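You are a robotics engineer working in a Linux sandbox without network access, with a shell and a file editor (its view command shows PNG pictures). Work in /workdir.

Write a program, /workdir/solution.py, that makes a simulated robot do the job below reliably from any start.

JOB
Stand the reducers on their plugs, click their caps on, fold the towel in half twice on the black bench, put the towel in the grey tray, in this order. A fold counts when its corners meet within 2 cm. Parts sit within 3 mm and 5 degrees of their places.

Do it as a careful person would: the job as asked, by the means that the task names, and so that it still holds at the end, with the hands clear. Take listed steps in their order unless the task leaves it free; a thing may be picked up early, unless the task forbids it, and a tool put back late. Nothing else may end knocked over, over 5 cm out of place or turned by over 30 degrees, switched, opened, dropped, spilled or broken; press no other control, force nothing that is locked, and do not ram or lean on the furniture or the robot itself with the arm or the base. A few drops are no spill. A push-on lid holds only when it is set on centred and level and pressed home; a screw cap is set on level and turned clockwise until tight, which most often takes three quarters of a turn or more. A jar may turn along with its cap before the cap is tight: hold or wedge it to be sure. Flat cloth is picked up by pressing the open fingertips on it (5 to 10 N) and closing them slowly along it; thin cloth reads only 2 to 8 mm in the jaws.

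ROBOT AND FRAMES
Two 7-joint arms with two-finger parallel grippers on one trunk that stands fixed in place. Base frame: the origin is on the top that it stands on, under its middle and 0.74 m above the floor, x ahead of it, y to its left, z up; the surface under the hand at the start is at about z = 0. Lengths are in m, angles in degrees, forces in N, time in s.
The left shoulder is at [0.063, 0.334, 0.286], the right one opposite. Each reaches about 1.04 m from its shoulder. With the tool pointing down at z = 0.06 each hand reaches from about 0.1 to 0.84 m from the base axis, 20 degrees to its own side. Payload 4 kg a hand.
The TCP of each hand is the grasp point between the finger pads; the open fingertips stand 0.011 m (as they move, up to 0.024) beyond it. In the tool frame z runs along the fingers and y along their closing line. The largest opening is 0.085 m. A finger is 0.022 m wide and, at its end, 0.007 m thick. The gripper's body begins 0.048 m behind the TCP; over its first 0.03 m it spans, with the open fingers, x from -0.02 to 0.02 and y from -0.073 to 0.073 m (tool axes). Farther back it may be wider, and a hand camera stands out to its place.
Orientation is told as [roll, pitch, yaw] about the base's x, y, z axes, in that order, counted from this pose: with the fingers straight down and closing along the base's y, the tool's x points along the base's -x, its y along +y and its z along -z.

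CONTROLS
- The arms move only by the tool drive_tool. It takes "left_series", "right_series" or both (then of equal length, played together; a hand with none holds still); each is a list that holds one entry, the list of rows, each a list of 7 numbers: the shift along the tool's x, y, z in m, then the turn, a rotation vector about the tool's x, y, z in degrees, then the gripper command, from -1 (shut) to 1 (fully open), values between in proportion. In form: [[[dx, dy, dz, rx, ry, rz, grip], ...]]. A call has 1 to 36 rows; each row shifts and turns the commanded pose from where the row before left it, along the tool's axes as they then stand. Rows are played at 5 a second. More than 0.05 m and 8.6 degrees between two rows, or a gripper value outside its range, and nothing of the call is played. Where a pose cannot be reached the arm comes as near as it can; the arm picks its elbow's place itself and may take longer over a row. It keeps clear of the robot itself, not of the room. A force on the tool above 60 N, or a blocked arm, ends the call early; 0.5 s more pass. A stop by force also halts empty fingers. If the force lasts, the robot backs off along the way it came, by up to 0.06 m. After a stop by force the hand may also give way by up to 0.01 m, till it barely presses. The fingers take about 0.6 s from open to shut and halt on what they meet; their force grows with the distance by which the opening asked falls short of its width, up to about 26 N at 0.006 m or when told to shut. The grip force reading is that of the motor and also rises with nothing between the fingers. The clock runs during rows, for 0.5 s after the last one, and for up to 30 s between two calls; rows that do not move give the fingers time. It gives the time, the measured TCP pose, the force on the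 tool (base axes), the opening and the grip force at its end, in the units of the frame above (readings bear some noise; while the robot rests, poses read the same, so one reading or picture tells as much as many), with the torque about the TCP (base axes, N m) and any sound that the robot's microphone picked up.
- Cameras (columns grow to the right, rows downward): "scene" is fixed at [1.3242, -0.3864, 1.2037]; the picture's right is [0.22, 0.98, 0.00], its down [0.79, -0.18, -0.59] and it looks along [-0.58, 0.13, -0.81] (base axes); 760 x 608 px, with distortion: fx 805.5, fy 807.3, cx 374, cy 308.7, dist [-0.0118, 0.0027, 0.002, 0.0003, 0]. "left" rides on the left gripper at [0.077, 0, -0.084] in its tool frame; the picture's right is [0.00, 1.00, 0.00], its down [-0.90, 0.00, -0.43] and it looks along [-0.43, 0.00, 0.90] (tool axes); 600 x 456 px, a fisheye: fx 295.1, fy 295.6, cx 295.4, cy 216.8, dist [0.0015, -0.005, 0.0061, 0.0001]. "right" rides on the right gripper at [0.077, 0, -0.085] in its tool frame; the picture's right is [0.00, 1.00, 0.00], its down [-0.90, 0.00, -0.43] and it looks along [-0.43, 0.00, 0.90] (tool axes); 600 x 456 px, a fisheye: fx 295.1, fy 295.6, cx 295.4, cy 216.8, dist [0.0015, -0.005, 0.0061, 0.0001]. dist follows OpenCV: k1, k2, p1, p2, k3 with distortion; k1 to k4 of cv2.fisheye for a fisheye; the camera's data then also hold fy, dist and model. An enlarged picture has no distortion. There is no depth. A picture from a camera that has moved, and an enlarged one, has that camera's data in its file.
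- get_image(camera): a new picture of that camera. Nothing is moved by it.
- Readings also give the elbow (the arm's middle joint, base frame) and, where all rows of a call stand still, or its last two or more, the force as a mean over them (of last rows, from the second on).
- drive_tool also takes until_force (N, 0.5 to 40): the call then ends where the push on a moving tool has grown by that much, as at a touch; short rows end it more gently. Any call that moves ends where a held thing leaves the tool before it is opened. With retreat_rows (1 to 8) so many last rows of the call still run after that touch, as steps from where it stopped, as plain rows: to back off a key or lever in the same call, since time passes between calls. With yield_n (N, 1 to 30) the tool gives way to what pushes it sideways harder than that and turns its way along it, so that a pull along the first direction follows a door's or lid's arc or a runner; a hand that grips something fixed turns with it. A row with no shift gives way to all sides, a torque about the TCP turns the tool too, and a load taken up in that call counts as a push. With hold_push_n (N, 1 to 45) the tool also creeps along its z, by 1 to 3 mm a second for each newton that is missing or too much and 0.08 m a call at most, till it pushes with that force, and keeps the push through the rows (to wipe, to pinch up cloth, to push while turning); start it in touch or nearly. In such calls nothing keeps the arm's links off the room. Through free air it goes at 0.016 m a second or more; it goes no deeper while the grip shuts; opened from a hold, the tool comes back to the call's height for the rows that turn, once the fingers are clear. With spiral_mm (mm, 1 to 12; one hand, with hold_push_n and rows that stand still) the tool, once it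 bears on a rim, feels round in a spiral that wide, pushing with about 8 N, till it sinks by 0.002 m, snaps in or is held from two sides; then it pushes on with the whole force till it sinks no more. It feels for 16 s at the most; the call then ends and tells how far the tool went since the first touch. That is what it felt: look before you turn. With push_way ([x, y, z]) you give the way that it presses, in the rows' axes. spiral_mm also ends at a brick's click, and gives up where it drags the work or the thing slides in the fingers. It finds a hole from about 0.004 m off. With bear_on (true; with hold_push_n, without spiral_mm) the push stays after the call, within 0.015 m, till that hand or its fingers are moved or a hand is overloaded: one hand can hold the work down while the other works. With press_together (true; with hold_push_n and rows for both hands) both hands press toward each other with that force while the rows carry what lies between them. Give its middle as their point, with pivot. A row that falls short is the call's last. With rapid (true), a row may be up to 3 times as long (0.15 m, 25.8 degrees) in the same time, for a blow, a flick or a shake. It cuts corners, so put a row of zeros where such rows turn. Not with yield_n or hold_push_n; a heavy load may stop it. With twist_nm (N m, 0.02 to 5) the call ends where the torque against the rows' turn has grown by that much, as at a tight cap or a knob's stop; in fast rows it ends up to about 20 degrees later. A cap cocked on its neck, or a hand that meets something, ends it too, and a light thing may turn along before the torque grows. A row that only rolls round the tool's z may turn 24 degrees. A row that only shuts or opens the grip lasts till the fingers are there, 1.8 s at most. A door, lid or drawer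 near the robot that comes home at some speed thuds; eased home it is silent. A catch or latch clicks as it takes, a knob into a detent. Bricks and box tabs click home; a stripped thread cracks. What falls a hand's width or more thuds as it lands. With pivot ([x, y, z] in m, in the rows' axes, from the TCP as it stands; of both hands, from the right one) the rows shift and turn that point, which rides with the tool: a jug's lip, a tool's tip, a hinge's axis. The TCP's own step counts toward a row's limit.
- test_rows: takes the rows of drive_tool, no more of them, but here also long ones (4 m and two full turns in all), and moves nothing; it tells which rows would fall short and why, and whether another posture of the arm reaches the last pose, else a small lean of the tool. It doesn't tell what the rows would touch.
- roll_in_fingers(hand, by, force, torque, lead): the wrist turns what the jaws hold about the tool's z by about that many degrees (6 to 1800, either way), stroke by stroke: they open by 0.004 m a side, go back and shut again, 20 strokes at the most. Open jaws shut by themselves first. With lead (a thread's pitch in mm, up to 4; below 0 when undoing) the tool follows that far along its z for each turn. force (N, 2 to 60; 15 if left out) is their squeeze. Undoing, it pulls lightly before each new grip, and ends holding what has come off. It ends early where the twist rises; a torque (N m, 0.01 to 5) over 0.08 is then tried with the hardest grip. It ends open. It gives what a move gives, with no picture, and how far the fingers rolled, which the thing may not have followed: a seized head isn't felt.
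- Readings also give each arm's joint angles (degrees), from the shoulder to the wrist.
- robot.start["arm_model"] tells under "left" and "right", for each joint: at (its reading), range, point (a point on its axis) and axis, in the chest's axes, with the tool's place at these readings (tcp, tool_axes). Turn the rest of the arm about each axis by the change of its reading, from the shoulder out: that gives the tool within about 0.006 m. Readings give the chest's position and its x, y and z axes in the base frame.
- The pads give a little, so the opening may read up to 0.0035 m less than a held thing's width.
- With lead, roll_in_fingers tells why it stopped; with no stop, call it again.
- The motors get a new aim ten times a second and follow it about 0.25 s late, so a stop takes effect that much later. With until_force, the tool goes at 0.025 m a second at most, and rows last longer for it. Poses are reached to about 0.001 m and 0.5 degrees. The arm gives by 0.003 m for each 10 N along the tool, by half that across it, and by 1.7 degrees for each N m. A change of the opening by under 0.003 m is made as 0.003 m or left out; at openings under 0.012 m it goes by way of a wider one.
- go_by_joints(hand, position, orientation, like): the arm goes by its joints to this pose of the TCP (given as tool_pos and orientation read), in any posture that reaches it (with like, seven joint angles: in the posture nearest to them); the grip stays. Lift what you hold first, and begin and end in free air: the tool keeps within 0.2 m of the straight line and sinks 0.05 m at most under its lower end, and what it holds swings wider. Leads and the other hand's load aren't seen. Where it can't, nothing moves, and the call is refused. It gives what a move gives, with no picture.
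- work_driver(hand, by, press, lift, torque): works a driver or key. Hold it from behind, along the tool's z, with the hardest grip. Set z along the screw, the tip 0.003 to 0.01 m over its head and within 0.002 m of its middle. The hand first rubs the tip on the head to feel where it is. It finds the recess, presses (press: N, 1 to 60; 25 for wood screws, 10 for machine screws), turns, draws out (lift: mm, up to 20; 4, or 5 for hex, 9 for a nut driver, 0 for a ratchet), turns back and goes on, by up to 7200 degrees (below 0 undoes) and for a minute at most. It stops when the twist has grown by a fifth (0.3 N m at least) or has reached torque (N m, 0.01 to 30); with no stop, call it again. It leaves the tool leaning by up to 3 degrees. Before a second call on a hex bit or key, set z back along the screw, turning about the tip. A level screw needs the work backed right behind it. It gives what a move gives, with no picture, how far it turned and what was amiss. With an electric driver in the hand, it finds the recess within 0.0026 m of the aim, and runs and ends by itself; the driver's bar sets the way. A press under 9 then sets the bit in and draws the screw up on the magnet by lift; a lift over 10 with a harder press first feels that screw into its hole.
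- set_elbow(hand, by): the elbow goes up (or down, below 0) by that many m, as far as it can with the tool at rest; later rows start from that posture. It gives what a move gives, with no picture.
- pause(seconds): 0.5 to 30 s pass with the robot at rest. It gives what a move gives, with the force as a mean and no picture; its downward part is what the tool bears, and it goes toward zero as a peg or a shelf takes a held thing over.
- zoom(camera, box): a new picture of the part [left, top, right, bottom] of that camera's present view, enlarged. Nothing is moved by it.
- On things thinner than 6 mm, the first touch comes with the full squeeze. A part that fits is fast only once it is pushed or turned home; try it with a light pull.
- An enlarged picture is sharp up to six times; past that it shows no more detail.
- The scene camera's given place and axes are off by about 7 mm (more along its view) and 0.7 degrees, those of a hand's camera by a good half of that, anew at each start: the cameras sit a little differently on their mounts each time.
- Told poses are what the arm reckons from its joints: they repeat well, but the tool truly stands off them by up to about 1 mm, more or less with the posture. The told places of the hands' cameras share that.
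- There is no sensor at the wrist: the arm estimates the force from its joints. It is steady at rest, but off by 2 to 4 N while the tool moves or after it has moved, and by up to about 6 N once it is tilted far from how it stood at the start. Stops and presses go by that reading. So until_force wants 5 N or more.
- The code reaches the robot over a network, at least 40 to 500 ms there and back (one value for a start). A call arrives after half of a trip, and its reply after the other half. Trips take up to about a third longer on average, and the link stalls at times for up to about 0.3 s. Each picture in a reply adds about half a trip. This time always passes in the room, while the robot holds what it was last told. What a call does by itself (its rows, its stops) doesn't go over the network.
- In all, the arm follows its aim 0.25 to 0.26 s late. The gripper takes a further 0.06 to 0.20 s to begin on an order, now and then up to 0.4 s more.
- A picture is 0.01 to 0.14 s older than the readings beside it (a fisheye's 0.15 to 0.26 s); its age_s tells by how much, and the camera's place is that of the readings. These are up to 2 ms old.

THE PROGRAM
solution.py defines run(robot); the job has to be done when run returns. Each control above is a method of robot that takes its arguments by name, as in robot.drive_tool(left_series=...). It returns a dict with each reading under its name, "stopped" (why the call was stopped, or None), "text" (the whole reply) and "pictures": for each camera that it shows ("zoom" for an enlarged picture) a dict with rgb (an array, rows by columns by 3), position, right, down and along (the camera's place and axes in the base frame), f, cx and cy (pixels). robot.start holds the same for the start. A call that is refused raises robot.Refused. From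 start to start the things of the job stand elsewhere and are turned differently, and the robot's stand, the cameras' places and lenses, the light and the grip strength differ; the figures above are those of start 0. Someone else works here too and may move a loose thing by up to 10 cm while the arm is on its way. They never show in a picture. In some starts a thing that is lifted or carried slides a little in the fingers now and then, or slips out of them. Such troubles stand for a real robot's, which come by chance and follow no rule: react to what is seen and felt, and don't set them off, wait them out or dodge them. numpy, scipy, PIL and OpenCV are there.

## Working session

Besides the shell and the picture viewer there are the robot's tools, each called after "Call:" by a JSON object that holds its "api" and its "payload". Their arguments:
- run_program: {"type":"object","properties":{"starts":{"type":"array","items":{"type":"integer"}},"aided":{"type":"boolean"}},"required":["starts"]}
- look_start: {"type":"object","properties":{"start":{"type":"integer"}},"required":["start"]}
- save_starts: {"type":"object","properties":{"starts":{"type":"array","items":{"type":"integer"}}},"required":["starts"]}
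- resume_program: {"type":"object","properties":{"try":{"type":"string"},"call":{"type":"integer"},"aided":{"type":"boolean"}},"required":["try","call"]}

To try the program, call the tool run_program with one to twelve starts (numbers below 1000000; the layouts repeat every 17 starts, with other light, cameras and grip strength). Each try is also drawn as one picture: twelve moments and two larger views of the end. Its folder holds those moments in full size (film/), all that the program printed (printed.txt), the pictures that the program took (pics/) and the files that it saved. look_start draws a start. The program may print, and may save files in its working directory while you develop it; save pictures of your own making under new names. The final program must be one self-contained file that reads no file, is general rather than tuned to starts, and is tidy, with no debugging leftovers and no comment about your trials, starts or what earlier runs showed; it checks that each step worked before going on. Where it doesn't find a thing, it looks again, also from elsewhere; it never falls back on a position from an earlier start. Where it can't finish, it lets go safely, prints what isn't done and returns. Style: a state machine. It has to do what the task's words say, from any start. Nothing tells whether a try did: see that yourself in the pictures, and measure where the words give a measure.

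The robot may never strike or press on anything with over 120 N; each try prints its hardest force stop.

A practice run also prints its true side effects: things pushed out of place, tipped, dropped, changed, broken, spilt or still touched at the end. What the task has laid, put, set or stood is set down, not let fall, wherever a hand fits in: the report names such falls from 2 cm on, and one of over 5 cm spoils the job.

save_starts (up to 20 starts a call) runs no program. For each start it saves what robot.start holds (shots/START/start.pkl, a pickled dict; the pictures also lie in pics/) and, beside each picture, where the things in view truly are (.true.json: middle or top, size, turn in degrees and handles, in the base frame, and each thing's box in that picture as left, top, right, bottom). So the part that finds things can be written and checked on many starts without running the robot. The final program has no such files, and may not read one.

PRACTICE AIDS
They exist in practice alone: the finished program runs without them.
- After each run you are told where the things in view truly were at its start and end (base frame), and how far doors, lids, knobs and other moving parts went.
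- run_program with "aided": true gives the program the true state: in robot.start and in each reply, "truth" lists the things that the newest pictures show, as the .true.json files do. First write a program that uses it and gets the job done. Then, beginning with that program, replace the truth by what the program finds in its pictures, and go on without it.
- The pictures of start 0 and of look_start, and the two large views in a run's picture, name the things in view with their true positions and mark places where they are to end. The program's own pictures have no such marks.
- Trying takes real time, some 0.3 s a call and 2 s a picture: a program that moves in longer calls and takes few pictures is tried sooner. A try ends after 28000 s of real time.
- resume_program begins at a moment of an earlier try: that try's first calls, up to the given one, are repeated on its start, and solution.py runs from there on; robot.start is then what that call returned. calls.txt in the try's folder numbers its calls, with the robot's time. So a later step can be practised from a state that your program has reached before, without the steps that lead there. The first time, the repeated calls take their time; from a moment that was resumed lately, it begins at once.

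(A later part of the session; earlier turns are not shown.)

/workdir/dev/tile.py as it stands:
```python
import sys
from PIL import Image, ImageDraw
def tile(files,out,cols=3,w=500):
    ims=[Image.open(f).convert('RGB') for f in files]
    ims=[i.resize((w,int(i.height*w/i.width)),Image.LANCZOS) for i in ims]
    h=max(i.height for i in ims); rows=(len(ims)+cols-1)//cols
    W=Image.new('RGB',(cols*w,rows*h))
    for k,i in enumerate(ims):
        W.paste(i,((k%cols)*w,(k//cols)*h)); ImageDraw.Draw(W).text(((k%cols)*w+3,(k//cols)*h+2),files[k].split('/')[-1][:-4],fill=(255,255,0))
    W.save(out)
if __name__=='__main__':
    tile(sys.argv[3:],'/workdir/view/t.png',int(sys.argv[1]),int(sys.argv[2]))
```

```bash
cd /workdir; for r in 044_start0 045_start2; do echo $r; cut -c1-250 runs/$r/dbg.txt; done; python3 dev/tile.py 4 460 runs/044_start0/outline_*.png runs/045_start2/outline_*.png; ls runs/044_start0/pics | tail -30 | grep png | tr '\n' ' '
```

```text
044_start0
layout 0
== round 0 395 (311)
    [survey] [[0.435 -0.160 0.010] [0.350 -0.189 0.001] [0.306 -0.098 0.023] [0.370 0.016 0.001]] sides [0.090 0.103 0.133 0.188] diag [0.144 0.206] open 0.270 top 0.054
  outline 1 area 0.275 hidden 0 [[[0.399 -0.008] 1.4] [[0.350 0.039] 1.6] [[0.246 -0.138] 2.7] [[0.441 -0.091] 3.2] [[0.240 -0.020] 3.7] [[0.437 -0.158] 6.1]]
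  edge [0.437 -0.158] [0.350 0.039] 0.215 doubt 12.6 strain 5.7 cost 42.3 -1.0
  edge [0.437 -0.158] [0.350 0.039] 0.215 doubt 12.6 strain 115.5 cost 42.3 -1.0
  edge [0.406 -0.203] [0.350 0.039] 0.249 doubt 13.9 strain 2.6 cost 44.2 -1.0
  edge [0.406 -0.203] [0.350 0.039] 0.249 doubt 13.9 strain 3.1 cost 17.3 -1.0
  tip right [0.399 -0.008] 1.4 1.5 [0.372 -0.011 0.026 185.3 0.000 0.000]
    [hover] [[0.435 -0.160 0.010] [0.350 -0.189 0.001] [0.306 -0.098 0.023] [0.370 0.016 0.001]] sides [0.090 0.103 0.133 0.188] diag [0.144 0.206] open 0.270 top 0.054
  pressed r [0.372 -0.010 0.024 185.3 0.100 0.100] [-0.700 -0.300 6.4]
  pinched [right] [5.1]
    [pinch] [[0.438 -0.162 0.009] [0.350 -0.188 0.001] [0.300 -0.099 0.018] [0.365 -0.007 0.006]] sides [0.092 0.103 0.113 0.171] diag [0.152 0.182] open 0.270 top 0.055
  drawn [0.391 0.058 0.493 135.5 -0.804 9.9] miss [0.613 0.775 -0.642] 4.5 None
    [hung] [[0.467 0.040 0.157] [0.316 0.061 0.067] [0.410 0.055 0.237] [0.392 0.066 0.455]] sides [0.177 0.194 0.219 0.308] diag [0.099 0.395] open 0.150 top 0.480
  drawn [0.674 -0.224 0.133 134.8 -0.100 -0.300] miss [-2.4 -1.6 -0.900] 4.5 None
    [drawn] [[0.559 -0.079 0.001] [0.375 -0.012 0.001] [0.562 -0.123 0.003] [0.671 -0.219 0.094]] sides [0.196 0.217 0.171 0.202] diag [0.044 0.373] open 0.420 top 0.121
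  outline 2 area 0.192 hidden 92 [[[0.376 -0.012] 0.256] [[0.384 -0.081] 4.5]]
  tip left [0.376 -0.012] 0.256 -24.1 [0.398 -0.029 0.026 141.8 0.000 0.000]
    [hover] [[0.559 -0.079 0.001] [0.375 -0.012 0.001] [0.562 -0.123 0.003] [0.671 -0.219 0.094]] sides [0.196 0.217 0.171 0.202] diag [0.044 0.373] open 0.420 top 0.121
  pressed l [0.398 -0.030 0.023 142.1 -0.100 0.100] [-0.800 2.7 6.7]
  pinched [left] [2.7]
    [pinch] [[0.558 -0.079 0.001] [0.371 -0.018 0.015] [0.562 -0.123 0.003] [0.670 -0.219 0.094]] sides [0.197 0.218 0.171 0.202] diag [0.044 0.369] open 0.400 top 0.121
  carried [0.485 -0.032 0.300 135.1 0.338] miss [0.341 -0.528 -0.150 -0.019 -0.900] [2.4 3.9] None
  carried [0.485 -0.031 0.300 135.0 0.434] miss [-0.577 0.641 0.051 -0.032 -46.0] [2.4 3.9] stopped in row 13 (right hand): the force on the tool changed by as much as was asked; the commanded pose now lies on the row's line, as far along as the tool
  pull 3.2 [3.2 -0.500 0.500] [-2.1 3.3 0.700]
  carried [0.485 -0.032 0.300 134.9 0.424] miss [0.137 -0.739 -0.201 -0.148 1.4] [2.4 3.9] None
    [stretched] [[0.455 -0.039 0.130] [0.317 0.138 0.291] [0.563 -0.080 0.089] [0.632 -0.176 0.285]] sides [0.276 0.386 0.229 0.272] diag [0.123 0.445] open 0.220 top 0.312
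  lay 0.198 [0.545 -0.014 45.1] 0.423
  carried [0.330 -0.231 0.275 135.2 0.424] miss [1.1 -0.421 -0.799 0.071 1.1] [2.4 3.9] None
    [hang] [[0.310 -0.229 0.106] [0.162 -0.061 0.265] [0.418 -0.267 0.066] [0.479 -0.374 0.260]] sides [0.275 0.384 0.230 0.271] diag [0.121 0.446] open 0.230 top 0.287
  carried [0.546 -0.014 0.010 135.3 0.424] miss [0.891 -0.231 2.4 0.166 0.877] [2.7 4.5] None
    [laid] [[0.398 -0.126 0.001] [0.376 0.155 0.003] [0.486 -0.219 0.001] [0.689 -0.153 0.003]] sides [0.282 0.390 0.213 0.292] diag [0.128 0.439] open 0.460 top 0.022
== round 1 467 (539)
    [survey] [[0.411 -0.141 0.001] [0.478 0.136 0.005] [0.504 -0.242 0.001] [0.693 -0.152 0.003]] sides [0.285 0.379 0.209 0.282] diag [0.137 0.359] open 0.470 top 0.036
  outline 3 area 0.460 hidden 0 [[[0.507 -0.240] 0.201] [[0.415 -0.141] 0.203] [[0.718 -0.160] 3.5] [[0.670 -0.211] 3.6] [[0.476 0.136] 7.5]]
  edge [0.476 0.136] [0.415 -0.141] 0.283 doubt 5.8 strain 1.2 cost 6.8 1.0
  edge [0.476 0.136] [0.415 -0.141] 0.283 doubt 5.8 strain 1.8 cost 9.9 1.0
    [hover] [[0.411 -0.141 0.001] [0.478 0.136 0.005] [0.504 -0.242 0.001] [0.693 -0.152 0.003]] sides [0.285 0.379 0.209 0.282] diag [0.137 0.359] open 0.470 top 0.036
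    [hover] [[0.411 -0.141 0.001] [0.478 0.136 0.005] [0.504 -0.242 0.001] [0.693 -0.152 0.003]] sides [0.285 0.379 0.209 0.282] diag [0.137 0.359] open 0.470 top 0.036
  pressed l [0.474 0.109 0.022 84.0 0.300 -0.000] [-0.700 1.9 6.5] r [0.437 -0.125 0.023 214.5 0.500 -0.000] [-1.3 0.200 6.9]
  pinched [left right] [2.7 2.1]
    [pinch] [[0.408 -0.134 0.015] [0.474 0.127 0.013] [0.503 -0.242 0.001] [0.693 -0.152 0.003]] sides [0.269 0.370 0.210 0.286] diag [0.145 0.355] open 0.450 top 0.041
    [pinch] [[0.408 -0.134 0.015] [0.475 0.127 0.014] [0.503 -0.242 0.001] [0.693 -0.152 0.003]] sides [0.269 0.370 0.210 0.286] diag [0.145 0.354] open 0.450 top 0.042
  carried [0.485 -0.031 0.300 135.0 0.237] miss [-0.424 0.891 0.000 -0.035 -0.070] [2.7 2.1] None
  carried [0.484 -0.030 0.301 135.0 0.254] miss [-0.115 0.265 0.650 -0.051 -225.8] [2.7 2.1] stopped in row 4 (left hand): the force on the tool changed by as much as was asked; the commanded pose now lies on the row's line, as far along as the tool 
  pull 0.248 [0.500 1.2 -0.400] [-0.200 1.2 -0.100]
  carried [0.484 -0.030 0.300 135.5 0.261] miss [-0.339 0.274 -0.700 0.503 -218.7] [2.7 2.1] stopped in row 3 (right hand): the force on the tool changed by as much as was asked; the commanded pose now lies on the row's line, as far along as the tool
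  pull -0.636 [-0.200 1.5 -0.300] [0.700 0.600 1.6]
  carried [0.484 -0.029 0.301 135.2 0.269] miss [-0.273 1.0 0.650 -0.285 -210.6] [2.4 2.1] stopped in row 3 (left hand): the force on the tool changed by as much as was asked; the commanded pose now lies on the row's line, as far along as the tool go
  pull -0.457 [0.200 1.5 -0.500] [0.400 0.400 0.800]
  carried [0.483 -0.029 0.300 135.3 0.280] miss [-1.0 0.599 -0.350 0.066 -200.3] [2.4 2.1] stopped in row 4 (left hand): the force on the tool changed by as much as was asked; the commanded pose now lies on the row's line, as far along as the tool go
  pull -0.636 [-0.100 0.700 -0.500] [0.600 -0.400 0.200]
  carried [0.482 -0.029 0.300 135.2 0.289] miss [-0.579 -0.381 0.150 -0.103 -190.6] [0.000 2.1] stopped in row 3 (right hand): the force on the tool changed by as much as was asked; the commanded pose now lies on the row's line, as far along as the t
045_start2
layout 2
== round 0 392 (307)
    [survey] [[0.233 -0.366 0.004] [0.154 -0.350 0.001] [0.197 -0.264 0.032] [0.272 -0.164 0.001]] sides [0.081 0.101 0.129 0.206] diag [0.112 0.220] open 0.250 top 0.059
  outline 1 area 0.254 hidden 0 [[[0.289 -0.331] 1.2] [[0.112 -0.232] 1.6] [[0.291 -0.259] 2.4] [[0.185 -0.155] 3.3] [[0.305 -0.153] 3.6] [[0.200 -0.386] 4.1]]
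  edge [0.112 -0.232] [0.200 -0.386] 0.177 doubt 13.5 strain 10.5 cost 18.3 1.0
  edge [0.112 -0.232] [0.200 -0.386] 0.177 doubt 13.5 strain 11.5 cost 19.2 1.0
  tip left [0.289 -0.331] 1.2 1.4 [0.262 -0.327 0.026 170.2 0.000 0.000]
    [hover] [[0.233 -0.366 0.004] [0.154 -0.350 0.001] [0.197 -0.264 0.032] [0.272 -0.164 0.001]] sides [0.081 0.101 0.129 0.206] diag [0.112 0.220] open 0.250 top 0.059
  pressed l [0.263 -0.328 0.027 170.3 -0.100 0.300] [0.300 -0.300 5.3]
  pinched [left] [4.8]
    [pinch] [[0.258 -0.367 0.009] [0.157 -0.367 0.001] [0.198 -0.264 0.032] [0.272 -0.164 0.001]] sides [0.101 0.115 0.128 0.204] diag [0.121 0.233] open 0.260 top 0.054
  drawn [0.414 -0.401 0.486 89.7 45.2 21.5] miss [0.502 -1.9 0.244] 4.3 None
    [hung] [[0.393 -0.437 0.442] [0.390 -0.386 0.314] [0.424 -0.343 0.133] [0.479 -0.444 0.196]] sides [0.138 0.189 0.131 0.261] diag [0.324 0.159] open 0.090 top 0.503
  drawn [0.422 -0.013 0.135 89.8 -0.400 0.300] miss [0.184 2.3 1.4] 4.0 None
    [drawn] [[0.382 -0.017 0.095] [0.386 0.021 0.005] [0.368 -0.157 0.001] [0.438 -0.211 0.001]] sides [0.098 0.179 0.088 0.223] diag [0.169 0.238] open 0.230 top 0.137
  outline 2 area 0.319 hidden 65 [[[0.349 -0.178] 0.901] [[0.442 -0.211] 7.4] [[0.406 -0.205] 10.1]]
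  tip right [0.442 -0.211] 7.4 -6.8 [0.440 -0.190 0.028 94.1 -16.0 0.000]
    [hover] [[0.382 -0.017 0.095] [0.386 0.021 0.005] [0.368 -0.157 0.001] [0.438 -0.211 0.001]] sides [0.098 0.179 0.088 0.223] diag [0.169 0.238] open 0.230 top 0.137
  pressed r [0.440 -0.189 0.025 93.8 -16.4 -0.000] [2.1 -0.600 6.8]
  pinched [right] [1.9]
    [pinch] [[0.383 -0.016 0.092] [0.386 0.021 0.005] [0.362 -0.180 0.001] [0.440 -0.210 0.016]] sides [0.095 0.202 0.085 0.216] diag [0.189 0.237] open 0.240 top 0.137
  carried [0.423 -0.285 0.300 90.3 0.170] miss [1.0 0.226 0.138 0.408 0.542] [4.3 1.9] None
  carried [0.424 -0.285 0.301 90.4 0.315] miss [0.784 -0.034 0.362 0.105 -165.1] [4.3 0.000] stopped in row 16 (right hand): the held thing left the tool; the commanded pose is now the measured one
332_scene.png 335_left.png 336_scene.png 338_left.png 346_left.png 351_scene.png 353_scene.png 355_scene.png 360_right.png 362_right.png 363_scene.png 366_left.png 367_right.png 375_left.png 376_right.png 
```

View /workdir/view/t.png

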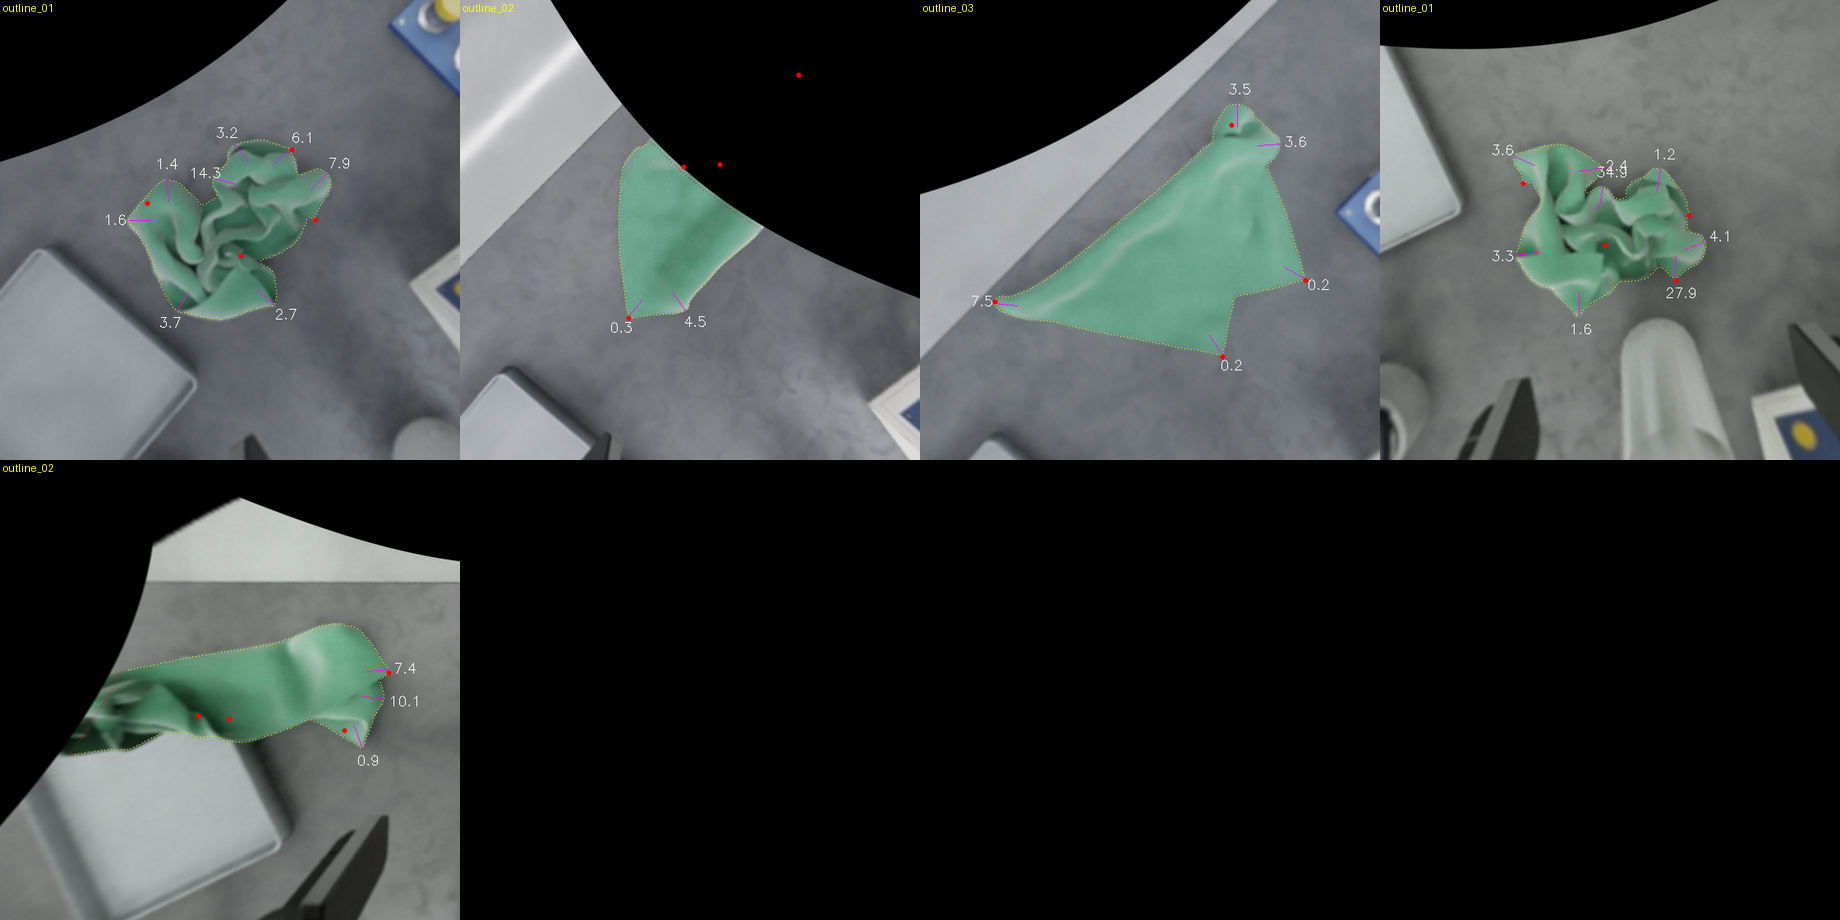

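```bash
cd /workdir && ls runs/044_start0/film runs/044_start0/pics | grep png | tail -32 | tr '\n' ' '; tail -42 runs/044_start0/calls.txt | cut -c1-150 | head -24; python3 dev/tile.py 4 470 runs/044_start0/pics/{338_left,346_left,355_scene,366_left,367_right,375_left,376_right}.png runs/044_start0/pics/363_scene.png
```

```text
01_29s.png 02_65s.png 03_90s.png 04_127s.png 05_161s.png 06_227s.png 07_281s.png 08_391s.png 09_430s.png 10_477s.png 11_512s.png 314_right.png 315_scene.png 318_right.png 319_scene.png 322_right.png 330_right.png 332_scene.png 335_left.png 336_scene.png 338_left.png 346_left.png 351_scene.png 353_scene.png 355_scene.png 360_right.png 362_right.png 363_scene.png 366_left.png 367_right.png 375_left.png 376_right.png 299 434.6 s drive_tool
300 436.1 s drive_tool
301 438.0 s drive_tool
302 438.9 s drive_tool
303 444.5 s drive_tool
304 445.4 s drive_tool
305 445.6 s get_image
306 448.9 s drive_tool
307 452.1 s drive_tool
308 453.0 s drive_tool
309 453.2 s get_image
310 457.2 s drive_tool
311 457.3 s get_image
312 462.7 s drive_tool
313 462.9 s get_image
314 464.9 s drive_tool
315 466.6 s drive_tool
316 469.6 s drive_tool
317 474.3 s drive_tool
318 474.5 s get_image
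319 476.7 s drive_tool
320 476.9 s get_image
321 477.4 s get_image
322 480.9 s drive_tool
```

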